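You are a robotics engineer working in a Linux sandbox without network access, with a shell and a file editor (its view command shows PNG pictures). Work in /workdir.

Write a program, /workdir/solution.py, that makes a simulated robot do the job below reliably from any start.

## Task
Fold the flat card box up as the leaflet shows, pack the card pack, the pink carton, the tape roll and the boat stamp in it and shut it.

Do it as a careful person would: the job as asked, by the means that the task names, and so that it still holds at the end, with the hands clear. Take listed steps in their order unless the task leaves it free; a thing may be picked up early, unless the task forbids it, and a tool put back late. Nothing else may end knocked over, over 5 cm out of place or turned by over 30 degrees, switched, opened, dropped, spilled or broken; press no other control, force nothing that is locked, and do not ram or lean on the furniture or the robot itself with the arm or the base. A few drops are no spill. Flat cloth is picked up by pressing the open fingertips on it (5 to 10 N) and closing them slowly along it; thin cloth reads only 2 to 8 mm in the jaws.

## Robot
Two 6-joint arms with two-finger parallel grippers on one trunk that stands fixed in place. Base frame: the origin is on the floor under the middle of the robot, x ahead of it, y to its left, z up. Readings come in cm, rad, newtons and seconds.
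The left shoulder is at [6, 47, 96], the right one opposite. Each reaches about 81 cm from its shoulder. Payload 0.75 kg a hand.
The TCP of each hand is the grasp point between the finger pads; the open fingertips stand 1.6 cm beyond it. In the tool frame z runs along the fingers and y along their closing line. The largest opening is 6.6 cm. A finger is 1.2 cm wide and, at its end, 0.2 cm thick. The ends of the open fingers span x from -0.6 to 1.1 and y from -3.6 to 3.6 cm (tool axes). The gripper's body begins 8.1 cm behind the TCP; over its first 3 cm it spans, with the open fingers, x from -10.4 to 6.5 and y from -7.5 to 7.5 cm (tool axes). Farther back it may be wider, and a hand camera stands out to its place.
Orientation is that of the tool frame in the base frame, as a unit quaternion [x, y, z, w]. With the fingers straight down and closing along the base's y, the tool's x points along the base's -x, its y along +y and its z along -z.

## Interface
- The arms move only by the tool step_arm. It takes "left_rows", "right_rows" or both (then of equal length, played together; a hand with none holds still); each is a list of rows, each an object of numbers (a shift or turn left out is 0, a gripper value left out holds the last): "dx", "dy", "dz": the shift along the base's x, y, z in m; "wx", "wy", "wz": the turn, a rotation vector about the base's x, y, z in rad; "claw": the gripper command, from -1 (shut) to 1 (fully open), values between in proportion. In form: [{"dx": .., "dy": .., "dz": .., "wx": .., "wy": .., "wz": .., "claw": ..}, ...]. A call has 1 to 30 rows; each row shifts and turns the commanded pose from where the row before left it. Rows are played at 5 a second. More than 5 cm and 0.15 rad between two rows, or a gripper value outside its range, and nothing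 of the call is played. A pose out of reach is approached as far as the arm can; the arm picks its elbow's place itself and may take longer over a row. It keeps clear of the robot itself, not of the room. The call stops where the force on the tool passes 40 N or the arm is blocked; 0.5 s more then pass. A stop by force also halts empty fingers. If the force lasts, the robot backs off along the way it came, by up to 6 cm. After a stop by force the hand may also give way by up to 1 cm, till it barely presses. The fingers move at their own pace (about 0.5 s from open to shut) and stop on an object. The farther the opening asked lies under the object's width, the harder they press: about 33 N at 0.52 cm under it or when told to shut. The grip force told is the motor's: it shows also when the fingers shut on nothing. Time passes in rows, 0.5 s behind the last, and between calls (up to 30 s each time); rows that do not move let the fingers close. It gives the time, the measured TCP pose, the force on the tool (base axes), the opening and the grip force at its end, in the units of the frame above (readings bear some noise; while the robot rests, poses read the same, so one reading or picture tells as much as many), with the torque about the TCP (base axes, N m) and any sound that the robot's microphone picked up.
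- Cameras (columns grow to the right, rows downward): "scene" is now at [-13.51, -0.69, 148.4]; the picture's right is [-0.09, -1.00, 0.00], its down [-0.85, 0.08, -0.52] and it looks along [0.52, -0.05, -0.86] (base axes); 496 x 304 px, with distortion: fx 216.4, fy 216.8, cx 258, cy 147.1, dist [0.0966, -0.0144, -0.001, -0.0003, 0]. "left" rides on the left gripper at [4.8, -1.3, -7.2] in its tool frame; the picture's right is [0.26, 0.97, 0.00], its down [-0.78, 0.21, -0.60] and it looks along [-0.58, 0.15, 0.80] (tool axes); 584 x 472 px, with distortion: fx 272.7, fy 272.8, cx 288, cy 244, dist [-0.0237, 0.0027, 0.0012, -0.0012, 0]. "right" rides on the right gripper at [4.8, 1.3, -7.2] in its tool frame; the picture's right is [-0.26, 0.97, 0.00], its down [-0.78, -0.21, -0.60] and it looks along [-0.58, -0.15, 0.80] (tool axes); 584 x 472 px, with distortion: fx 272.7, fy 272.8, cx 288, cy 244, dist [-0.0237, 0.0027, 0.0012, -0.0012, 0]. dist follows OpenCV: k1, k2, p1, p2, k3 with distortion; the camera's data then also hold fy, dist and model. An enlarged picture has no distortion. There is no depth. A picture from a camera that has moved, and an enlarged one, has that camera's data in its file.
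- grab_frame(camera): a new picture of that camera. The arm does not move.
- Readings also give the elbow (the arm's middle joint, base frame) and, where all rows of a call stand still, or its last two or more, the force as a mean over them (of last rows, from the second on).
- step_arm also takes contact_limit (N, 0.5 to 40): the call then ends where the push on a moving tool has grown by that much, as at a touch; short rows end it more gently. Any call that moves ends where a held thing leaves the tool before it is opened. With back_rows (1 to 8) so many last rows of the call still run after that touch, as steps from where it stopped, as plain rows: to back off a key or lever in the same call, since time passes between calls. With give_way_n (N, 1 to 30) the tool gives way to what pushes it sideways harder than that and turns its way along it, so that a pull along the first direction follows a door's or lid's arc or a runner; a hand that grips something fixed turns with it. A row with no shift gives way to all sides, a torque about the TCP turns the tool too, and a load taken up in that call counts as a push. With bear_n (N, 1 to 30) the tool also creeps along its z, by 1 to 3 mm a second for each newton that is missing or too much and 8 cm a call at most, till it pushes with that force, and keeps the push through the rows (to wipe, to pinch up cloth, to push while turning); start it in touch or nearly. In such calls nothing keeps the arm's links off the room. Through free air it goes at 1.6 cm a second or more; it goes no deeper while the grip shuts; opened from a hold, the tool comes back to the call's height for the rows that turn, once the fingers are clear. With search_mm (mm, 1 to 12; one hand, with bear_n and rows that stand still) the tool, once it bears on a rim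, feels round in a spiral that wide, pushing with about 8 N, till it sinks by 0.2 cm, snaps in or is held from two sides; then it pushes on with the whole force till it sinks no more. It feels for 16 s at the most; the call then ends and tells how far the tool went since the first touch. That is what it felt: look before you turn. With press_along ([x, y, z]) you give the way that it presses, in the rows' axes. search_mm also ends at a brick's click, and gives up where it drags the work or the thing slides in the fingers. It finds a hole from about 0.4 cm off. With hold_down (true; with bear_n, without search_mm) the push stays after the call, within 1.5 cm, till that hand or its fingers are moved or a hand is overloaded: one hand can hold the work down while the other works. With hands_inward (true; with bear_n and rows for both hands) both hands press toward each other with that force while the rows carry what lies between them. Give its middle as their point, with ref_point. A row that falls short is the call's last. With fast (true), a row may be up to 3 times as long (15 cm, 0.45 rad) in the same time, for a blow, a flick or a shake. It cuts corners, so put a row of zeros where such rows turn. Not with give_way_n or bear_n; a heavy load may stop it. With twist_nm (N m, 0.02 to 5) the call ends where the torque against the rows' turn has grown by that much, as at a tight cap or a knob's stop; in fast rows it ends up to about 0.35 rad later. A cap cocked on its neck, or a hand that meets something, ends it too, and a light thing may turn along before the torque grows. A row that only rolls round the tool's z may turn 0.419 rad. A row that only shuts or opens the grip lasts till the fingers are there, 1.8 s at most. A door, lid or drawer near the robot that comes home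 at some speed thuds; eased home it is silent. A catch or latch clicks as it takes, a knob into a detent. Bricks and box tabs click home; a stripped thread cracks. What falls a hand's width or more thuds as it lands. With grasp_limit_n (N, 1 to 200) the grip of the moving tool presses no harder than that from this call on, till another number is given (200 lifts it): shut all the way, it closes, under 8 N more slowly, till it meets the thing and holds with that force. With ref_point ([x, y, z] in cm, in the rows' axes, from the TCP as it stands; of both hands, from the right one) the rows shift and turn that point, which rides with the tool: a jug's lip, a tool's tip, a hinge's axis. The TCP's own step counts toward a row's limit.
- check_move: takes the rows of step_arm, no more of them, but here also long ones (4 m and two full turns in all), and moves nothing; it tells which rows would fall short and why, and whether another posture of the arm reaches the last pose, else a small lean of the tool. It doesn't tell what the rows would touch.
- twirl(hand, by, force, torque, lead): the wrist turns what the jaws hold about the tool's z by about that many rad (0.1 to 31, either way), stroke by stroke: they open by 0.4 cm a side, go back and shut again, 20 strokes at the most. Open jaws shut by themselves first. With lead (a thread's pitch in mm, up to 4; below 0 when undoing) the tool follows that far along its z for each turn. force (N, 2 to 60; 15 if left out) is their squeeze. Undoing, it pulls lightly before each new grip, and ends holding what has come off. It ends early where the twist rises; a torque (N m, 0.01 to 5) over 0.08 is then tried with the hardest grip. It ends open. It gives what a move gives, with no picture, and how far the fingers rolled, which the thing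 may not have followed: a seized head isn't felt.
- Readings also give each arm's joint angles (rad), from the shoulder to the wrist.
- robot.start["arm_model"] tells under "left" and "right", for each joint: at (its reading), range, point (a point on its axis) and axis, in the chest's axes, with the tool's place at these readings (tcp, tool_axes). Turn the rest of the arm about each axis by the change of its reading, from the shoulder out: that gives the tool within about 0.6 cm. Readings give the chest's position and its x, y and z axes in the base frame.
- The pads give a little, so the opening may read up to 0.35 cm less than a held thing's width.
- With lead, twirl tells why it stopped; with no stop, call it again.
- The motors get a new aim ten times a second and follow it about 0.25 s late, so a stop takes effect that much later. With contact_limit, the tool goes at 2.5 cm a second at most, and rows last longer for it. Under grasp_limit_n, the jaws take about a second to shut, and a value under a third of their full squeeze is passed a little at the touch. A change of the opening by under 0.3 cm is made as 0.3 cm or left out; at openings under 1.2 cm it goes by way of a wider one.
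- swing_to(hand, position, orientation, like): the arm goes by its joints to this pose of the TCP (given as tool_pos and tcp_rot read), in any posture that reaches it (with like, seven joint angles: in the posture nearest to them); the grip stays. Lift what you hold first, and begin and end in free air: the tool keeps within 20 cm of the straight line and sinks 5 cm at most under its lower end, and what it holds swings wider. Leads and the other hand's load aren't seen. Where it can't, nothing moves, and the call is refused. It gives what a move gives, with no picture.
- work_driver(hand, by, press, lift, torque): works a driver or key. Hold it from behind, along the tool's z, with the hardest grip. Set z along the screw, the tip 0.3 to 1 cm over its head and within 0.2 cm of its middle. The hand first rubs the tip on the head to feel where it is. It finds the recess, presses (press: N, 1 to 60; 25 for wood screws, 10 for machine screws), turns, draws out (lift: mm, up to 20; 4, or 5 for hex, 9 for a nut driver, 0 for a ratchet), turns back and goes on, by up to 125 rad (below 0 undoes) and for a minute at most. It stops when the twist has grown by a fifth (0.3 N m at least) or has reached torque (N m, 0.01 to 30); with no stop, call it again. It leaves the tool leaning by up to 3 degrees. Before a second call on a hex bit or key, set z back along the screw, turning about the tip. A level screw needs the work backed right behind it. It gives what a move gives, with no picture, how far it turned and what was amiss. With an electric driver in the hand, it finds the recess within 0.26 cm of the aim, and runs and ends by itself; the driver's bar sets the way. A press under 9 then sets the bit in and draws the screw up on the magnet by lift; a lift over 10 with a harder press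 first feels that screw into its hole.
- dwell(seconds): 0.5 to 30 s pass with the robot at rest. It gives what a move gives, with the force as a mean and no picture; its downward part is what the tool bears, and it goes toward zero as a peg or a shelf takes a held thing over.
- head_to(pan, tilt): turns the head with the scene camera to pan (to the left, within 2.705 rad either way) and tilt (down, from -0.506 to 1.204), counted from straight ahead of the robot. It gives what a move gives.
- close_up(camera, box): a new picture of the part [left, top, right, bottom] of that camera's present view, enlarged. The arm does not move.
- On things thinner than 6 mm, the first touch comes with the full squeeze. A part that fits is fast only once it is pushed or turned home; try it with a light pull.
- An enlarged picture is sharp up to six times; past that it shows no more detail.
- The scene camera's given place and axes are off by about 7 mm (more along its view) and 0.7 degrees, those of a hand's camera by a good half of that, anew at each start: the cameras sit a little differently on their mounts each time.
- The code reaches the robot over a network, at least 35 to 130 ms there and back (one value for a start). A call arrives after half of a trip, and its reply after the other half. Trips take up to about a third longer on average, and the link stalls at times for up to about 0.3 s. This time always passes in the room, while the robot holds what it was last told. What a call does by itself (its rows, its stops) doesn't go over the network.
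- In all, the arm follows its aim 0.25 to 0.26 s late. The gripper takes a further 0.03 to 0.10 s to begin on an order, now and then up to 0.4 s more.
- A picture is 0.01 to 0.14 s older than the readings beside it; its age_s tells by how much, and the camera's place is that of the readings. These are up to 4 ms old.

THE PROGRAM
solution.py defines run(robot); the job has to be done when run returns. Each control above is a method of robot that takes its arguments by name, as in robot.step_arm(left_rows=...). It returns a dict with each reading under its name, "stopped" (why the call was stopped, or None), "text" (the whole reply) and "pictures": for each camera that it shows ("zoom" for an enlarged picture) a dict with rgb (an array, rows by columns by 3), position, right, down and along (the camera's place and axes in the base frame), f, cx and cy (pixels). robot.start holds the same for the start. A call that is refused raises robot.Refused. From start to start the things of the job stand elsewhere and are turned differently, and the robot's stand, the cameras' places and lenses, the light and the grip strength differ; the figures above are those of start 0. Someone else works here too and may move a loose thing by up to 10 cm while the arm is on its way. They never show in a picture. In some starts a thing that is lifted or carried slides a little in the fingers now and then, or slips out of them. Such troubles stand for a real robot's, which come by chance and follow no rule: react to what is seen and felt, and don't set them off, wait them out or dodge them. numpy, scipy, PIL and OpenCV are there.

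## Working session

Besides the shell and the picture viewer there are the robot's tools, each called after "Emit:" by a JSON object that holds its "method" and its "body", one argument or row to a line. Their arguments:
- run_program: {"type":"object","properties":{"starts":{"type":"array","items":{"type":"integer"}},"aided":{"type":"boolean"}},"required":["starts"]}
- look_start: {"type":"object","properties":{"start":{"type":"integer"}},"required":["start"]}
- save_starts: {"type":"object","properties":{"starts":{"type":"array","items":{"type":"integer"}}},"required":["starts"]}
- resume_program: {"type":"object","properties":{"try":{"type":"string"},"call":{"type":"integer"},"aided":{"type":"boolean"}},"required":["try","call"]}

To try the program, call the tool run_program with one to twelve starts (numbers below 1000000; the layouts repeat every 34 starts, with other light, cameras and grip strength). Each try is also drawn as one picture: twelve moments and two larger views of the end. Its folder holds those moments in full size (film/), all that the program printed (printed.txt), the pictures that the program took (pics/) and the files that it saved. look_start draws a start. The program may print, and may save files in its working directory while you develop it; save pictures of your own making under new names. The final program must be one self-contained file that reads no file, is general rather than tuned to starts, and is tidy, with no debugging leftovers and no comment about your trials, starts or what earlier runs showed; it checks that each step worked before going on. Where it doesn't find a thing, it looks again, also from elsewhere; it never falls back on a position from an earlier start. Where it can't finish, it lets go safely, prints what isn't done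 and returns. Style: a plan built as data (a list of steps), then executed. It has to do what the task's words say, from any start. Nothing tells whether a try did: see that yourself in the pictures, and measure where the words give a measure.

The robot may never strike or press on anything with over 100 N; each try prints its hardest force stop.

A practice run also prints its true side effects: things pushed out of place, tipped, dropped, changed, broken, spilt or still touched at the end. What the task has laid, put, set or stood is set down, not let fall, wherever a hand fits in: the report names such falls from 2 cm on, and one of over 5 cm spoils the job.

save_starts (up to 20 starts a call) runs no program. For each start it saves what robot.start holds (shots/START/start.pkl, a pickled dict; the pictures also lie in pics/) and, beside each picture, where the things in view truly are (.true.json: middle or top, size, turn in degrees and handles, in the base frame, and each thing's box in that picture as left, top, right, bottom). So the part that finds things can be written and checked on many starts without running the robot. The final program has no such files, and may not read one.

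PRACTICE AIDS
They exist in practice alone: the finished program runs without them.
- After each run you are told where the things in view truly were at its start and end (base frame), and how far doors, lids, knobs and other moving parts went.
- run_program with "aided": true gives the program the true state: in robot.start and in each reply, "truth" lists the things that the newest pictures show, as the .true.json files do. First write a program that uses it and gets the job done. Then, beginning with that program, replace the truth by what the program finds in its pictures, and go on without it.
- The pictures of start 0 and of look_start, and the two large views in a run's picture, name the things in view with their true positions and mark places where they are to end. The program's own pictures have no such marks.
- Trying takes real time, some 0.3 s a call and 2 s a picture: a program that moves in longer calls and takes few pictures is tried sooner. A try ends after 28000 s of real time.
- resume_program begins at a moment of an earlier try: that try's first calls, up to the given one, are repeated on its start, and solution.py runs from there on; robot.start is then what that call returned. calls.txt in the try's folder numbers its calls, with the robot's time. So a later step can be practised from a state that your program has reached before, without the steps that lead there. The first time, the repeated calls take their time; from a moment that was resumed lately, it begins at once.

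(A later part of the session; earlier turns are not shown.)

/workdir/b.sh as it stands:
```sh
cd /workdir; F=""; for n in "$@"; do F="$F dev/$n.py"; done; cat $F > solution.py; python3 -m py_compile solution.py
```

```bash
cd /workdir; ls; wc -l dev/*.py; cat bx.sh
```

```text
__pycache__
b.sh
bx.sh
dev
dev_074
dev_076
dev_083
dev_084
last.sh
lg.sh
log.txt
mont.py
pics
runs
shots
solution.py
start0
tmp
vis.py
   102 dev/box.py
     1 dev/cal.py
   111 dev/calib.py
   281 dev/core.py
    67 dev/dbg.py
    18 dev/e.py
   307 dev/fold.py
   169 dev/looks.py
   171 dev/main.py
   144 dev/moves.py
    85 dev/pack.py
   182 dev/plan.py
     2 dev/r.py
    48 dev/room.py
   277 dev/sight.py
    88 dev/spot.py
   482 dev/steps.py
     7 dev/v.py
     1 dev/w.py
    78 dev/x.py
    56 dev/y.py
  2677 total
cd /workdir; ./b.sh core box sight calib room pack spot plan fold moves looks steps main dbg "$@"
```

```bash
cd /workdir; cat dev/steps.py
```

```text
# ---------------------------------------------------------------- the steps

def slide(bot, goal):
    """Both hands bear on the flat blank and draw it over the table; where the right one can't reach, the left one alone."""
    box = bot.box
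    states = [box.moved(box.middle + (goal.middle - box.middle) * t, box.yaw + wrapped(goal.yaw - box.yaw) * t) for t in np.linspace(0, 1, 15)]

    def way(hand, spot, spin, width=0.0):
        return [at(point, natural(hand, point, spin), width) for state in states for point in [state.point("floor", *spot, CARD / 2)]]
    ways = {bot.left: way(bot.left, (-2, 16), 0), bot.right: way(bot.right, (4, 0), 120)}
    if any(strain(bot.right, shifted(pose, UP * 2), Keep([]))[0] > 0.9 for pose in ways[bot.right]):
        ways = {bot.left: way(bot.left, (0, 6), 0, 6.0)}
    for hand, poses in ways.items():
        hover(hand, poses[0], box)
    confirm(bot)
    draw(bot, ways, 6)


def carry(bot, goal):
    """One hand takes a raised wall and leads the box by it, all the way or as far as it easily can."""
    box, options = bot.box, []
    states, keep = passage(bot, box, goal.middle, goal.yaw), Keep([box], PANELS)
    for count in range(len(states), 1, -1):
        undone = 0.7 * (len(states) - count) / (len(states) - 1)
        if any(option[0] < undone + 0.1 for option in options):
            break
        options += [(cost + crowding(swept, bot.other(hand).balls) + undone, hand, make(*setting))
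                    for hand in bot.hands for name in SIDES if box.angles[name] > 35 for make in [wall_stroke(name, -1, states[:count])]
                    for cost, setting, swept in rate(hand, make, skews(40), keep)[:1]]
    if not options:
        raise Trouble("there is no room to move the box")
    cost, hand, way = min(options, key=lambda option: option[0])
    log('   carry', hand.side, '%.2f' % cost, len(way) - 4, len(states))  # dbg
    hover(hand, way[0], box)
    confirm(bot)
    alight(hand, way[0])
    seize(hand, way[1:3])
    lead(hand, way[3:])
    rise(hand)


def pinned(hand, make, settings, keep, box, panel, spots, pin_keep=None):
    """Choose a stroke and a hold for the other hand, set the hold, and bring the hand to the stroke's start."""
    holder, hold = hand.bot.other(hand), pin_stroke(box, panel)
    cost, setting, spot = best_pair(rate(hand, make, settings, keep), rate(holder, hold, pin_settings(spots), pin_keep or Keep([box])))
    yield cost
    way, (spot,) = make(*setting), hold(*spot)
    hover(hand, way[0], box)
    hover(holder, spot, box)
    confirm(hand.bot)
    pin(holder, spot)
    alight(hand, way[0])
    return way


def start_side(bot, box):
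    way = yield from pinned(bot.right, start_stroke(box), skews(30), Keep([box], PANELS), box, "floor", [(0, -2, 4), (0, 2, 5), (0.02, -6, 4)])
    lead(bot.right, way[1:])
    rise(bot.right)
    rise(bot.left)


def start_left_side(bot, box):
    """The left side stays pinned to the table while the rest is turned up by the right side."""
    angle = box.angles["right side"]
    up = [hinged(box, "left side", a).folded({"right side": angle - a * 0.1}) for a in (0, 10, 20, 30, 40, 48, 55, 61, 52, 43, 34)]
    down = [hinged(box, "left side", a) for a in (24, 12, 0)]
    way = yield from pinned(bot.right, wall_stroke("right side", -1.5, up + down), skews(40), Keep([box], PANELS), box, "left side",
                 [(0, -10.4, v) for v in (0, 4, -4)], Keep(up[:9:2], ("floor",)))
    seize(bot.right, way[1:3])
    lead(bot.right, way[3:2 + len(up)], 1.5)
    shot(bot)  # dbg
    rise(bot.left)
    lead(bot.right, way[2 + len(up):], 1.5)
    rise(bot.right)


def press_side(bot, box, side, name):
    hand = getattr(bot, side)
    sign = 1 if "left" in name else -1
    settings = [(abs(skew) / 100 + abs(last - 20) / 200 + abs(first - 25) / 200 + abs(along) / 100, (along, first, last, skew, flip))
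                for along in (-3, 0, 3) for first in (15, 30) for last in (10, 25) for skew in range(-30, 31, 15) for flip in (1, -1)]
    way = yield from pinned(hand, press_stroke(box, name, 4.33), settings, Keep([box], PANELS), box, "floor",
                    [(0, sign * 3, v) for v in (-4, 0, 4)])
    out = box.hinge(name)[1]
    urge(hand, way[1:])
    bear(hand, 27, unit(-UP - 0.4 * out), 17)
    shot(bot)  # dbg
    p, R = hand.pose
    lead(hand, [(p + UP * z + out * x, R, 4.0) for x, z in ((1, 3), (3, 5), (3, 9))], 2.0, True)
    rise(bot.other(hand))


def ear_spots(name):
    u, v = (-1 if "right" in name else 1), (1 if "front" in name else -1)
    return [(0, u * a, v * b) for a, b in ((4, 3), (0, 3), (4, -2))] + [(0.05, u * a, v * b) for a, b in ((5, 10), (0, 10), (5, 14))]


EAR_SETTINGS = [(abs(skew) / 100 + abs(last) / 100, (skew, last, flip))
                for skew in range(-10, 41, 10) for last in (-10, 0, 10) for flip in (1, -1)]


def fold_ear(bot, box, side, name):
    hand = getattr(bot, side)
    way = yield from pinned(hand, ear_stroke(box, name), EAR_SETTINGS, Keep([box], (name, PANELS[name][0])), box, "floor", ear_spots(name))
    urge(hand, way[1:-4], 0.03)
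    ease(hand)
    lead(hand, way[-4:-2])
    lead(hand, way[-2:], 1.5)
    rise(hand, 3)
    rise(bot.other(hand))


PUSH_SETTINGS = [(abs(skew - 20) / 100 + abs(first - 40) / 100, (4, first, skew, flip)) for first in (30, 40) for skew in (10, 20, 30) for flip in (1, -1)]
HOIST_SETTINGS = [(abs(skew - 30) / 200, (along, skew, flip)) for along in (0, -2) for skew in (25, 35, 45) for flip in (1, -1)]
ROLL_SETTINGS = [(abs(skew - 20) / 100 + last / 150, (4, last, skew, flip)) for last in (0, 15) for skew in (10, 20, 30) for flip in (1, -1)]
ROLL_SPOTS = [(abs(v) / 30 + abs(u) / 40, u, v) for u in (-3, 0) for v in (0, 2)]
CLICK_SETTINGS = [(abs(u + 4) / 30 + tilt / 200 + abs(np.sin(np.radians(spin))) / 5, (u, tilt, toward, spin))
                  for u in (-6, -5, -4, -3) for tilt in (10, 18, 26, 35) for toward in (150, 180, 210) for spin in range(0, 360, 30)]


def at_front(bot, box, make, settings):
    """The left hand pins the floor for a stroke of the right one at the front wall."""
    return pinned(bot.right, make, settings, Keep([front_at(box, (0, 0, 0))], ("right front ear",)), box, "floor", ROLL_SPOTS)


def push_front(bot, box, stroke):
    way = yield from at_front(bot, box, stroke(box), PUSH_SETTINGS)
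    urge(bot.right, way[1:-3], 0.04)
    ease(bot.right)
    lead(bot.right, way[-3:])
    rise(bot.right, 8, UP)
    rise(bot.left)


def hoist_front(bot, box):
    way = yield from at_front(bot, box, hoist_stroke(box), HOIST_SETTINGS)
    seize(bot.right, way[1:3])
    urge(bot.right, way[3:-4], 0.03)
    ease(bot.right)
    lead(bot.right, way[-4:])
    rise(bot.right, 3)
    rise(bot.left)


def pinch_wall(hand, way):
    """With the inner finger low down, shut the jaws on both plies of the front wall; tells whether they have them."""
    for _ in range(2):
        ease(hand)
        urge(hand, way[:1], 0.02)
        ease(hand)
        knead(hand, way[1:])
        if 0.55 < hand.opening < 1.15:
            return True
    return False


def lock_tabs(bot, box):
    """The left hand bears on the wall's top while the right one's jaws work the tabs to and fro over their slots."""
    left, right = bot.hands
    V = box.axes[:, 1]
    bear(right, 4, hold_down=True)
    for _ in range(2):
        rise(left, 6, UP)
        rolled = Box(box.middle + V * ((right.pose[0] - box.middle) @ V + 6.38), box.axes, dict(box.angles, **dict.fromkeys(FRONT, 90)))
        press = click_stroke(rolled)
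        spot, _ = press(*choose(left, press, CLICK_SETTINGS, Keep([rolled], PANELS)))
        log('   press', *CHOSE)  # dbg
        hover(left, spot, rolled, 3)
        pin(left, spot, 13)
        ease(right)
        p, R = right.pose
        for width in (1.25, 0, 2.2, 0, 1.6, 0):
            knead(right, [(p, R, width)], 3)
            if bot.clicks >= 2:
                return


def roll_front(bot, box):
    """The right hand rolls the wall and pinches its tabs over their slots; the left one presses them home."""
    left, right = bot.hands
    way = yield from at_front(bot, box, roll_stroke(box), ROLL_SETTINGS)
    urge(right, way[1:-3], 0.04)
    if pinch_wall(right, way[-3:]):
        lock_tabs(bot, box)
    rise(left, 6, UP)
    p, R = right.pose
    knead(right, [(p + UP * z, R, 2.5 if bot.clicks >= 2 else OPEN) for z in (0.3, 5)])
    rise(right, 3)


FLOOR_SPOTS = [(abs(v - 2) / 40, u, v) for u in (-3, 0, 3) for v in (-2, 0, 2, 4)]
LIFT_SETTINGS = [(abs(skew) / 100 + abs(along) / 50, (along, skew, flip)) for along in (-3, 0, 3) for skew in range(-45, 46, 15) for flip in (1, -1)]


def bend_settings(name):
    if "wing" in name:
        sign = 1 if "right" in name else -1
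        return [(abs(skew - 65) / 100 + abs(lid) / 100, (-1.7 * sign, skew * sign, flip, lid))
                for skew in (45, 55, 65, 75) for flip in (1, -1) for lid in (0, 20)]
    return [(abs(skew) / 200 + abs(lid) / 100, (along, skew, flip, lid))
            for along in (-3, 0, 3) for skew in range(-60, 61, 15) for flip in (1, -1) for lid in (0, -20)]


def in_air(bot, hand, box, make, settings):
    holder, hold = bot.other(hand), pin_stroke(box, "floor")
    cost, setting, spot = best_pair(rate(hand, make, settings, Keep([box], PANELS)), rate(holder, hold, pin_settings(FLOOR_SPOTS), Keep([box])))
    yield cost
    way = make(*setting)
    travel(hand, backed(way[0], 2), box)
    hover(holder, hold(*spot)[0], box)
    confirm(bot)
    pin(holder, hold(*spot)[0])
    settle(hand, way[0])
    knead(hand, way[1:-2])
    shot(bot)  # dbg
    lead(hand, way[-2:], 1.2)
    rise(hand, 3)
    rise(holder)


def raise_back(bot, box):
    """One hand tips the tray so that the other can take the lid's end."""
    slope = box.angles["back wall"] + 0.72 * box.angles["lid"]
    tilt = max(0, 38 - slope) * 0.55
    tip = wall_stroke("front wall", 0, [tipped(box, tilt * share) for share in (0, 0.5, 1, 0.5, 0)])
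    lift, keep = lift_stroke(box, np.clip(slope, 38, 60)), Keep([box], PANELS)
    cost, held, lifted = best_pair(rate(bot.right, tip, skews(40), keep), rate(bot.left, lift, LIFT_SETTINGS, keep))
    yield cost
    hold, way = tip(*held), lift(*lifted)
    travel(bot.left, backed(way[0], 2), box)
    hover(bot.right, hold[0], box)
    confirm(bot)
    settle(bot.left, way[0])
    alight(bot.right, hold[0])
    seize(bot.right, hold[1:3])
    urge(bot.right, hold[3:5], 0.04)
    shot(bot)  # dbg
    lead(bot.left, way[:2], 1.5)
    ease(bot.right)
    lead(bot.right, hold[5:7])
    seize(bot.left, way[2:3])
    knead(bot.left, way[3:-2], 1)
    lead(bot.left, way[-2:], 1.5)
    lead(bot.right, hold[7:])
    rise(bot.right)


def bend(bot, box, side, name, last):
    return in_air(bot, getattr(bot, side), box, bend_stroke(box, name, last), bend_settings(name))


def pinch_settings(name):
    if "wing" in name:
        sign = 1 if "right" in name else -1
        return [(abs(skew - 80) / 100, (-1.7 * sign, skew * sign, flip, 3.2, 0)) for skew in (60, 70, 80, 90) for flip in (1, -1)]
    return [(abs(skew) / 200 + (upright - 70) / 100, (along, skew, flip, 3.6, upright))
            for along in (-3, 0, 3) for skew in range(-45, 46, 15) for flip in (1, -1) for upright in (70, 80, 90)]


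def crease(bot, box, side, name):
    return in_air(bot, getattr(bot, side), box, pinch_stroke(box, name), pinch_settings(name))


LID_SETTINGS = [(abs(skew) / 100, (0, skew, flip)) for skew in range(-30, 31, 15) for flip in (1, -1)]
FENCE_SETTINGS = [(abs(lean - 45) / 100 + u / 30, (u, lean, flip)) for u in (0, 1.5) for lean in (25, 35, 45, 55) for flip in (1, -1)]
TUCK_SETTINGS = [(abs(skew) / 100 + abs(lean - 19) / 100, (0, lean, skew, flip)) for lean in (12, 19, 26) for skew in range(-30, 31, 15) for flip in (1, -1)]


def shut(bot, box):
    """The left hand brings the lid half over and backs the box; the right one holds it meanwhile, and then tucks the flap in."""
    left, right = bot.hands
    half, flat = box.folded(HALF_SHUT), Keep([box.folded({"back wall": 0, "lid": 0})], PANELS)
    swung = Keep([half.folded({"lid": lid}) for lid in (20, 45, 66)], PANELS)
    cost, pushed, fenced = best_pair(rate(left, lid_stroke(box), LID_SETTINGS, flat), rate(right, fence_stroke(box), FENCE_SETTINGS, swung))
    way, fence = lid_stroke(box)(*pushed), fence_stroke(box)(*fenced)
    more, _, tucked = best_pair(rate(left, lambda: way[-1:], [(0, ())], flat), rate(right, tuck_stroke(half), TUCK_SETTINGS, Keep([half], PANELS)))
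    yield max(cost, more)
    travel(left, way[0], box)
    hover(right, fence[0], box, 4)
    confirm(bot)
    settle(right, fence[0])
    settle(right, fence[1])
    settle(left, way[0])
    knead(left, way[1:-3], 1)
    half = glance(bot, half)
    urge(left, lid_stroke(half)(*pushed)[-3:], 0.03)
    rise(right, 5, -right.pose[1][:, 2])
    travel(right, tuck_stroke(half)(*tucked)[0], half)
    half = glance(bot, half)
    rear = left.pose[0] + left.pose[1] @ (0, pushed[-1] * left.opening / 2, TIP)
    play = (rear - half.point("back wall", 0, 10, -CARD / 2)) @ half.axes[:, 1]
    log('   play', play)  # dbg
    way = tuck_stroke(half, np.clip(0.7 * play + 0.2, 0, 1))(*tucked)
    settle(right, way[1])
    urge(right, way[2:-1], 0.05, 0.25)
    nudge(right, way[-1], 2)
    shot(bot)  # dbg
    for hand in (right, left):
        ease(hand)
        rise(hand)


LID_SPOTS = [(abs(u) / 30, u, 21.3) for u in (0, 3)]


def press_lid(bot, box):
    """The fingertips push the lid's front home."""
    box = box.folded({"back wall": 90, "lid": 90})
    press = pin_stroke(box, "lid")
    spot, = press(*choose(bot.right, press, pin_settings(LID_SPOTS), Keep([box], PANELS)))
    yield 0
    spot = shifted((*spot[:2], 2.0), UP * CARD)
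    hover(bot.right, spot, bot.box)
    confirm(bot)
    alight(bot.right, shifted(spot, UP * 2))
    bear(bot.right, 10)
    shot(bot)  # dbg
    bot.done.add("lid")
    rise(bot.right)


def drag(bot, hand, good, shift, spin=0.0, others=()):
    make = drag_stroke(hand, good, shift, spin)
    way = make(*choose(hand, make, drag_settings(good, shift, spin), Keep([bot.box], goods=others)))
    log('   drag', shift, spin, *CHOSE)  # dbg
    hover(hand, way[0], bot.box, 4)
    draw(bot, {hand: way}, 4)


def set_down(hand, pose):
    """Lower a held thing till it is at the pose or rests on something, and open the jaws."""
    held = (*pose[:2], 0.0)
    lead(hand, [shifted(held, UP * 2.4)], 2.0, True)
    settle(hand, shifted(held, UP * 2.2))
    for height in (1.5, 0.8, 0.3, -0.1):
        lead(hand, [shifted(held, UP * height)])
        if hand.pose[0][2] - hand.aim[0][2] > 0.5:
            break
    ease(hand)
    knead(hand, [(*hand.pose, width) for width in (hand.opening - 0.2, hand.opening + 0.2, pose[2])], 3)


def pack(bot, box, name):
    """Put a thing at its place in the box; one that is out of easy reach is first drawn nearer."""
    yield 0
    keep = Keep([box], PANELS)
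    for _ in range(3):
        good = find_good(bot, name)
        options = [(cost, hand, setting) for hand in bot.hands
                   for cost, setting, _ in rate(hand, take_stroke(good, box), take_settings(name), keep)[:1]]
        hand = min(bot.hands, key=lambda hand: np.linalg.norm(hand.arm.shoulder - good.foot))
        toward = (hand.arm.shoulder - good.foot) * (1, 1, 0)
        far = np.linalg.norm(toward) - 57.5
        log('   options', [(round(c, 2), h.side, s) for c, h, s in options], far)  # dbg
        if far < 2 or any(cost < 0.7 for cost, _, _ in options):
            break
        drag(bot, hand, good, unit(toward) * far)
    if not options:
        raise Trouble(f"there is no room to take the {name}")
    _, hand, setting = min(options, key=lambda option: option[0])
    travel(hand, take_stroke(good, box)(*setting)[0], box)
    good = seen_again(hand, good)
    way = take_stroke(good, box)(*setting)
    alight(hand, way[1])
    knead(hand, [(*way[1][:2], 0.0)], 3)
    if abs(hand.opening - good.width(setting[0])) > 0.5:
        raise Trouble(f"the {name} isn't in the jaws")
    over = [(*pose[:2], 0.0) for pose in way[2:-2]]
    lead(hand, over, 2.0, True)
    try:
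        confirm(bot)
    except Trouble:
        lead(hand, over[::-1], 2.0, True)
        set_down(hand, way[1])
        raise
    set_down(hand, way[-2])
    lead(hand, way[-1:], 1.5, True)
    bot.done.add(name)


def packed(bot, name):
    """Whether a thing that has been put into the box is seen to lie there as it should."""
    return name in bot.done and stowed(bot.box, find_good(bot, name))


def straighten(bot, box):
    """Take again what has been pushed out of place in the box."""
    yield 0
    for name in GOODS:
        if not packed(bot, name):
            list(pack(bot, box, name))


def board_turned(bot):
    return wrapped(bot.board.yaw - bot.board_home.yaw, 180)


def move_board(bot, place):
    """The right hand draws the board to a place, with its fingertips between the goods."""
    park(bot)
    find_board(bot)
    others = [find_good(bot, name) for name in GOODS if name not in bot.done]
    drag(bot, bot.right, bot.board, place - bot.board.foot, -board_turned(bot), others)
    park(bot)
    note_room(bot)
    find_board(bot)


def board_place(bot, boxes, cost):
    """Of the places on the table to which the board has a way clear of these boxes, the one with the least cost."""
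    board, taken = bot.board, np.vstack([box.dots() for box in boxes])[:, :2]
    dots, there = board.dots(), cdist(bot.board.dots()[:, :2], bot.box.dots()[:, :2]).min()
    places = sorted(grid(board.foot, 20, 1.0, TABLE).reshape(-1, 3), key=cost)
    for place in places:
        if place @ bot.inward - bot.edge > 6 and cdist((dots + place - board.foot)[:, :2], taken).min() > 1.5 and all(
                cdist((dots + (place - board.foot) * t)[:, :2], bot.box.dots()[:, :2]).min() > min(1, there - 0.1) for t in (0.25, 0.5, 0.75)):
            return place
    raise Trouble("there is no room for the board")


def board_reach(bot, place):
    return np.linalg.norm((place - bot.right.arm.shoulder)[:2])


def clear_board(bot, _):
    yield 0
    find_board(bot)
    move_board(bot, board_place(bot, list(stands(bot)), lambda place: max(64, board_reach(bot, place)) + np.linalg.norm(place - bot.board.foot)))


def board_is_clear(bot):
    return all(leeway(bot, fitted_in(bot, box, 3)) > 0 for box in stands(bot))


def near_place(bot):
    return board_place(bot, [bot.box], lambda place: max(52, board_reach(bot, place)) + 0.2 * np.linalg.norm(place - bot.board.foot))


def fetch_board(bot, _):
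    yield 0
    find_board(bot)
    move_board(bot, near_place(bot))


def board_is_near(bot):
    return board_reach(bot, bot.board.foot) < board_reach(bot, near_place(bot)) + 3


def gap_to_home(bot, box):
    return cdist(box.dots()[:, :2], bot.board_home.dots()[:, :2]).min()


def shove(bot, box):
    """The right hand pushes the shut box back, off the board's own place."""
    if not lid_down(bot, 20):
        raise Trouble("the box isn't shut")
    V = box.axes[:, 1]
    far = next((far for far in range(24) if gap_to_home(bot, box.moved(box.middle + V * far, box.yaw)) > 2), 24)

    def make(*setting):
        first, touch = fence_stroke(box)(*setting)
        return [first] + [shifted(touch, V * by) for by in np.linspace(0, far + 0.5, 5)] + [shifted(first, V * far)]
    way = make(*choose(bot.right, make, FENCE_SETTINGS, Keep([])))
    yield 0
    hover(bot.right, way[0], box, 4)
    confirm(bot)
    settle(bot.right, way[0])
    lead(bot.right, way[1:])
    bot.box = box.moved(box.middle + V * far, box.yaw)
    rise(bot.right)


def return_board(bot, _):
    yield 0
    move_board(bot, bot.board_home.foot)


def board_is_home(bot):
    return np.linalg.norm(bot.board.foot - bot.board_home.foot) < 2 and abs(board_turned(bot)) < 15
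```

```bash
cd /workdir; cat dev/fold.py
```

```text
# ---------------------------------------------------------------- strokes: the poses of a hand, given the box

def grip_pose(box, name, along, reach, width, skew, flip, off=0.0):
    """Jaws about a panel, the tips `reach` from its crease and `off` to its outer side."""
    c, out, normal = box.hinge(name)
    axis = cross(out, normal)
    F = about(axis, box.angles[name])
    R = F @ about(normal, skew) @ frame(-out, normal * flip)
    return at(c + axis * along + F @ (out * reach - normal * off), R, width)


def backed(pose, by):
    return shifted(pose, -by * pose[1][:, 2])


def pin_stroke(box, name):
    def make(u, v, tilt, toward, spin):
        return [at(box.point(name, u, v, CARD / 2), leaning(heading(spin), heading(toward) * tilt))]
    return make


def pin_settings(spots):
    leans = [(0, 0)] + [(tilt, toward) for tilt in (15, 30) for toward in range(0, 360, 45)]
    return [(cost + tilt / 150, (u, v, tilt, toward, spin))
            for cost, u, v in spots for tilt, toward in leans for spin in range(0, 360, 45)]


def skews(limit, step=10):
    return [(abs(skew) / 100, (skew, flip)) for skew in range(-limit, limit + 1, step) for flip in (1, -1)]


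def start_stroke(box):
    """Take the overhanging right front ear in the jaws and turn the right side up by it."""
    def make(skew, flip):
        def pose(angle, width, off=0.0):
            return grip_pose(box.folded({"right side": angle}), "right side", 9.0, 1.6, width, skew, flip, off)
        return [backed(pose(45, 6, 2), 4), pose(45, 6, 2), pose(45, 2.5, 0.6), pose(45, 0)] + \
               [pose(angle, 0) for angle in (60, 75, 90, 100, 85, 70, 52)] + [pose(52, 3), backed(pose(52, 3), 5)]
    return make


def wall_stroke(name, along, boxes, reach=2.0):
    """Take a wall in the jaws, lead it through these states of the box and let go."""
    def make(skew, flip):
        def pose(box, width):
            low = np.clip((75 - box.angles[name]) / 25, 0, 1)
            return grip_pose(box, name, along, reach, width, skew, flip, -0.33 if name == "front wall" else -0.22 * low * width)
        return [backed(pose(boxes[0], 3), 4), pose(boxes[0], 3)] + [pose(box, 0) for box in boxes] + \
               [pose(boxes[-1], 2), backed(pose(boxes[-1], 2), 5)]
    return make


def hinged(box, name, by):
    """The box with that panel left where it is and all the rest turned up about its crease."""
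    c, out, normal = box.hinge(name)
    F = about(cross(out, normal), -by)
    return Box(c + F @ (box.middle - c), F @ box.axes, dict(box.angles, **{name: box.angles[name] + by}))


def press_stroke(box, name, length):
    """One finger pad pushes a raised panel over, and its tip lays it flat."""
    c, out, normal = box.hinge(name)
    axis, start = cross(out, normal), box.angles[name] - 8

    def make(along, first, last, skew, flip):
        def pose(angle):
            lean = np.interp(angle, [45, 110], [first, last])
            L, F = about(axis, -lean), about(axis, angle)
            way = L @ -normal if angle < 90 - lean else F @ -out
            edge = c + axis * along + F @ (out * length - normal * CARD / 2)
            point = edge + way * min(np.interp(angle, [40, 70], [1.3, 0.9]), (edge[2] - TABLE - 0.45) / max(0.1, -way[2]))
            return at(point, L @ about(out, skew) @ frame(-normal, out * flip), 4.0, flip)
        poses = [pose(angle) for angle in np.linspace(start, 136, int((136 - start) / 12) + 2)]
        return [shifted(poses[0], out * 1.2)] + poses
    return make


def ear_stroke(box, name):
    """One fingertip drags an ear round, low down so that the side wall stays up; then the jaws pinch the two together."""
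    crease, out = PANELS[name][1:3]
    inward, out, up = box.axes @ (-np.sign(crease[0]), 0, 0), box.axes @ out, box.axes[:, 2]
    foot, radius = box.point("floor", np.sign(crease[0]) * HALF_U, crease[1]), 4.1 if "front" in name else 3.4
    spin = cross(out, inward)

    def make(skew, last, flip):
        def pose(angle):
            late, F = np.interp(angle, [48, 90], [0, 1]), about(spin, np.clip(angle, -25, 25))
            R = leaning(inward * flip, (1 - late) * F @ (skew * out - 31 * inward) + late * (skew * out - last * inward))
            width = np.interp(angle, [45, 90], [0, 6])
            height = max(np.interp(angle, [0, 90], [1.1, 1.5]), 1.1 + width * flip * R[2, 1])
            return at(foot + radius * about(spin, angle) @ out + up * height, R, width, flip)
        first = min(box.angles[name], 100) - 30
        poses = [pose(angle) for angle in np.linspace(first, 130, int((130 - first) / 15) + 2)]
        return poses + [at(foot - out * 3.0 + inward * 0.3 + up * height, poses[-1][1], width) for height, width in ((1.6, 3.5), (1.6, 0.0), (1.6, 2.0), (6.6, 2.0))]
    return make


FRONT = ("front wall", "wall top", "inner wall")
# The wall's top is creased first, while the wall lies flat: a wall that stood up straight would push the ears in.
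HEM = [(12, 8, 6), (15, 26, 10), (14, 45, 12), (6, 68, 12), (2, 86, 12), (0, 100, 12), (0, 70, 6), (0, 45, 3)]
HOIST = [(3, 66, 5), (20, 66, 5), (40, 57, 4), (54, 50, 2), (42, 52, 3), (30, 53, 3)]
STAND = [(30, 56, 2), (42, 58, 2), (54, 60, 2), (66, 62, 3), (77, 63, 3), (86, 64, 3), (68, 56, 2), (46, 50, 1)]
ROLL = [(56, 62, 2), (65, 70, 3), (74, 76, 5), (82, 80, 7), (86, 83, 10), (87, 85, 14), (88, 85, 19), (88, 86, 30), (88, 88, 42), (88, 88, 54)]


def front_at(box, angles):
    return box.folded(dict(zip(FRONT, angles)))


def front_axes(box, lean, skew, flip):
    """Tool axes with the jaws across the front wall and the fingers pointing down and into the box."""
    U, V, W = box.axes.T
    return about(U, lean) @ about(V, skew) @ frame(-W, V * flip)


def hem_stroke(box):
    """The shut fingers get under the overhanging inner wall and push it up and over."""
    now = [box.angles[name] for name in FRONT]

    def make(u, first, skew, flip):
        def pose(angles):
            total, bent = sum(angles), front_at(box, angles)
            lean = np.interp(total, [26, 55, 75, 85], [first, 24, 14, 8])
            R, edge = front_axes(box, lean, skew, flip), bent.point("inner wall", u, -15.85, -CARD / 2)
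            if total < 110 - lean:      # the card's edge lies on the finger's slanting back
                return at(edge + np.interp(total, [55, 85], [1.5, 1.8]) * R[:, 2] - 0.5 * flip * R[:, 1], R)
            return at(edge + 1.7 * bent.place("inner wall")[0][:, 1], R)
        poses, off = [pose(now)] + [pose(angles) for angles in HEM if sum(angles) > min(sum(now) + 8, 47)], -2.5 * box.axes[:, 1]
        return [shifted(poses[0], off)] + poses + [shifted(poses[-1], off / 2)]
    return make


def hoist_stroke(box):
    """Take the slanting inner wall in the jaws and lift the front wall by it."""
    def make(along, skew, flip):
        def pose(state, width):
            return grip_pose(state, "inner wall", along, 2.2, width, skew, flip)
        last = pose(front_at(box, HOIST[-1]), 3)
        return [backed(pose(box, 3), 4), pose(box, 3), pose(box, 0)] + [pose(front_at(box, angles), 0) for angles in HOIST] + [last, backed(last, 4)]
    return make


def stand_stroke(box):
    """The shut fingers push the front wall upright by the foot of the inner wall, and let it spring back."""
    now = [box.angles[name] for name in FRONT]

    def make(u, first, skew, flip):
        def pose(angles):
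            lean = np.interp(angles[0], [30, 80], [first, 25])
            return at(front_at(box, angles).point("inner wall", u, -12.5, -CARD / 2), front_axes(box, lean, skew, flip))
        poses, off = [pose(now)] + [pose(angles) for angles in STAND if angles[0] > min(now[0] + 4, 45)], -2.5 * box.axes[:, 1]
        return [shifted(poses[0], off)] + poses + [shifted(poses[-1], off / 2)]
    return make


def roll_stroke(box):
    """One finger pushes the inner wall over and down into the box; then the jaws pinch it to the front wall, low down."""
    V, now = box.axes[:, 1], [box.angles[name] for name in FRONT]

    def make(u, last, skew, flip):
        def pose(angles):
            total, bent = sum(angles), front_at(box, angles)
            inset = np.interp(total, [140, 185, 192, 204, 218, 230], [1.7, 1.1, 0.95, 0.85, 0.6, 0.3])
            point = bent.point("inner wall", u, -15.85 + inset, -CARD / 2)
            R = front_axes(box, np.interp(total, [120, 160, 190], [27, last, 0]), skew, flip)
            return at(point, R, np.interp(total, [120, 170, 185, 192, 204, 218, 230], [0, 5.8, 5.4, 4.5, 4.2, 4.0, 3.6]), flip)

        def span(wall, width):
            """The jaws span a wall that is rolled already, the outer finger on its face."""
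            point = box.folded({"front wall": wall}).point("front wall", u, -HALF_V - 3.1, -CARD / 2)
            return at(point, front_axes(box, 20, skew, flip), width, -flip)

        if now[1] + now[2] > 80:
            wide = shifted(span(now[0], OPEN), -V * 1.2)
            poses = [backed(wide, 4), wide] + [span(angle, OPEN) for angle in np.linspace(now[0], 88, 3)]
            poses += [backed(span(88, OPEN), 0.3), backed(span(88, 4.1), 0.3)] + [pose(angles) for angles in ROLL[-3:]]
        else:
            poses = [shifted(pose(now), -V * 2.5), pose(now)] + [pose(angles) for angles in ROLL if sum(angles) > sum(now) + 8]
        return poses + [at(box.point("floor", u, v, 0.5), poses[-1][1], width) for v, width in ((-5.5, 3.0), (-5.95, 2.0), (-6.35, 0.0))]
    return make


def click_stroke(box):
    """The lower fingertip of the slightly open jaws comes down on the front wall's top; the second pose is where it strives to."""
    def make(u, tilt, toward, spin):
        R = leaning(heading(box.yaw + spin), heading(box.yaw + toward) * tilt)
        return [at(box.point("floor", u, -6.45, WALL + height), R, 1.2, -np.sign(R[2, 1])) for height in (0.35, -1.0)]
    return make


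def tipped(box, by):
    """The box tipped forward over the foot of its front wall."""
    F, foot = about(box.axes[:, 0], by), box.point("floor", 0, -HALF_V)
    return Box(foot + F @ (box.middle - foot), F @ box.axes, box.angles)


def lift_stroke(box, first):
    """Take the raised lid's end in the jaws and stand the back wall up by it, pulling so that the lid stays straight."""
    def make(along, skew, flip):
        def pose(angle, width, pull=0.0):
            return grip_pose(box.folded({"back wall": angle, "lid": 0}), "lid", along, 10.3 + pull, width, skew, flip)
        return [backed(pose(first, OPEN), 9), pose(first, OPEN), pose(first + 4, 0)] + \
               [pose(angle, 0, 0.7) for angle in (first + 10, 75, 88, 99)] + [pose(angle, 0, 0.3) for angle in (80, 65, 50)] + \
               [pose(50, 3), backed(pose(50, 3), 7)]
    return make


def bend_stroke(box, name, last):
    """Take a wing or the flap of the lid in the jaws, turn it about its crease and let it spring back."""
    def make(along, skew, flip, lid):
        def pose(angle, width):
            back = box.angles["back wall"] + lid * np.clip(angle / last, 0, 1)
            return grip_pose(box.folded({name: angle, "back wall": back}), name, along, 1.8, width, skew, flip)
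        first, rest = box.angles[name], 0.565 * last - 2
        return [backed(pose(first, 4), 6), pose(first, 4)] + [pose(angle, 0) for angle in np.linspace(first, last, 8)] + \
               [pose(angle, 0) for angle in np.linspace(last, rest, 4)[1:]] + [pose(rest, 2), backed(pose(rest, 2), 6)]
    return make


def pinch_stroke(box, name):
    """One finger lies behind the lid, the other on the rim of a wing or the flap: shutting, they crease it sharply."""
    def make(along, skew, flip, behind, upright):
        lift = max(0, upright - box.angles["back wall"] - box.angles["lid"])

        def pose(angle, wider, raised=1.0):
            c, out, normal = box.folded({key: box.angles[key] + raised * lift / 2 for key in ("back wall", "lid")}).hinge(name)
            axis = cross(out, normal)
            back = c + axis * along - out * behind - normal * CARD / 2
            span = c + axis * along + about(axis, angle) @ (out * 3.45 - normal * CARD / 2) - back
            tilt = np.degrees(np.arctan2(span @ out, span @ normal)) - 8 * np.cos(np.radians(skew))
            F = about(axis, -max(0, tilt - (1 - raised) * lift * (name == "lid flap")))
            R, width = F @ about(normal, skew) @ frame(-out, normal * flip), np.clip(span @ F @ normal + wider, 0, OPEN)
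            return at(back - F @ normal * max(0, wider) / 2 * (1 - raised * (lift > 0)), R, width, -flip)
        first = box.angles[name]
        last = pose(175, -1)
        return [backed(pose(first, 1.4, 0), 6), pose(first, 1.4, 0), pose(first, 1.0, 0.5), pose(first, 0.6)] + \
               [pose(angle, -0.3) for angle in np.linspace(first + 5, 160, 7)] + [last, last] + \
               [pose(angle, 0) for angle in (160, 145, 130, 115, 100)] + [pose(90, 1.2, 0.5), backed(pose(90, 1.2, 0.5), 6)]
    return make


HALF_SHUT = {"back wall": 90, "lid": 67}


def lid_axes(box, lean, skew, flip):
    """Tool axes with the jaws across the back wall and the fingers pointing down and toward the front."""
    return front_axes(box, -lean, 0, flip) @ about((0, 1, 0), skew)


def straddle(box, u, skew, flip, behind=CARD / 2, below=1.0):
    """One fingertip is on the half-shut lid, the other behind the back wall and below its top."""
    slope = np.radians(90 - HALF_SHUT["lid"])
    lean = slope + np.arcsin((CARD / 2 - behind * np.sin(slope) + below * np.cos(slope)) / OPEN)
    return at(box.point("floor", u, HALF_V + behind, WALL - below), lid_axes(box, np.degrees(lean), skew, flip), OPEN, flip)


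def lid_stroke(box):
    """The shut fingers push the lid up and half over; then the jaws open and come down astride its crease."""
    back, lid = box.angles["back wall"], box.angles["lid"]

    def make(u, skew, flip):
        def pose(back, lid, off=0.0):
            total = back + lid
            bent, v = box.folded({"back wall": back, "lid": lid}), 10.98 + np.interp(total, [70, 110], [10.3, 7.5])
            point = bent.point("lid", u, v, -np.interp(total, [45, 75], [1.3, 0.2]) - off)
            return at(point, lid_axes(box, np.interp(total, [110, 150], [50, 15]), skew, flip))
        totals = [total for total in range(46, 157, 10) if total > min(back + lid + 4, 140)]
        backs = np.interp(totals, [min(back + lid, 114), 115, 130], [back, 80, 90])
        first = pose(back, lid, 1.2)
        return [backed(first, 6), first] + [pose(b, total - b) for b, total in zip(backs, totals)] + \
               [straddle(box, u, skew, flip, *rear) for rear in ((1.5, -1.5), (1.2, 0.8), ())]
    return make


def fence_stroke(box):
    """Both fingertips come up to the front wall's face and keep the box from sliding."""
    U, V, W = box.axes.T

    def make(u, lean, flip):
        pose = at(box.point("floor", u, -HALF_V - 0.5, 3.0), about(U, lean) @ frame(-W, U * flip), 5.5)
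        return [shifted(pose, -1.5 * V), pose]
    return make


def tuck_stroke(box, play=0.0):
    """One fingertip bends the flap in and the other takes the lid down; the box may give way backward by `play`."""
    back = box.angles["back wall"]
    start = back + box.angles["lid"] - 90

    def make(u, lean, skew, flip):
        def state(lid, flap):
            given = np.interp(flap, [90, 110], [0, play]) * box.axes[:, 1]
            return box.moved(box.middle + given, box.yaw).folded({"lid": lid + 90 - back, "lid flap": max(flap, box.angles["lid flap"])})

        def pose(lid, flap, gap=0.0, off=0.0):
            bent, R = state(lid, flap), front_axes(box, lean + lid - 60, skew, flip)
            point, (corner, _, inward) = bent.point("lid flap", u, 25.35, -CARD / 2 - off), bent.hinge("lid flap")
            return at(point, R, ((point - corner) @ inward + CARD / 2 + gap) / (-flip * R[:, 1] @ inward), -flip)

        def down(lid, width):
            return at(state(lid, 110).point("lid", u, 20.8, -CARD / 2), front_axes(box, 18, skew, flip), width, flip)
        first = pose(start, 0, 3.0, 1.5)
        return [backed(first, 3), first, pose(start, 76, 1.2), pose(start, 90, 0.5), pose(max(start, 66), 101)] + \
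               [pose(max(start, lid), 111) for lid in (69, 72, 75, 78)] + [down(79, 3.4), down(80, 6), down(85, 6), down(90, 6)]
    return make
```

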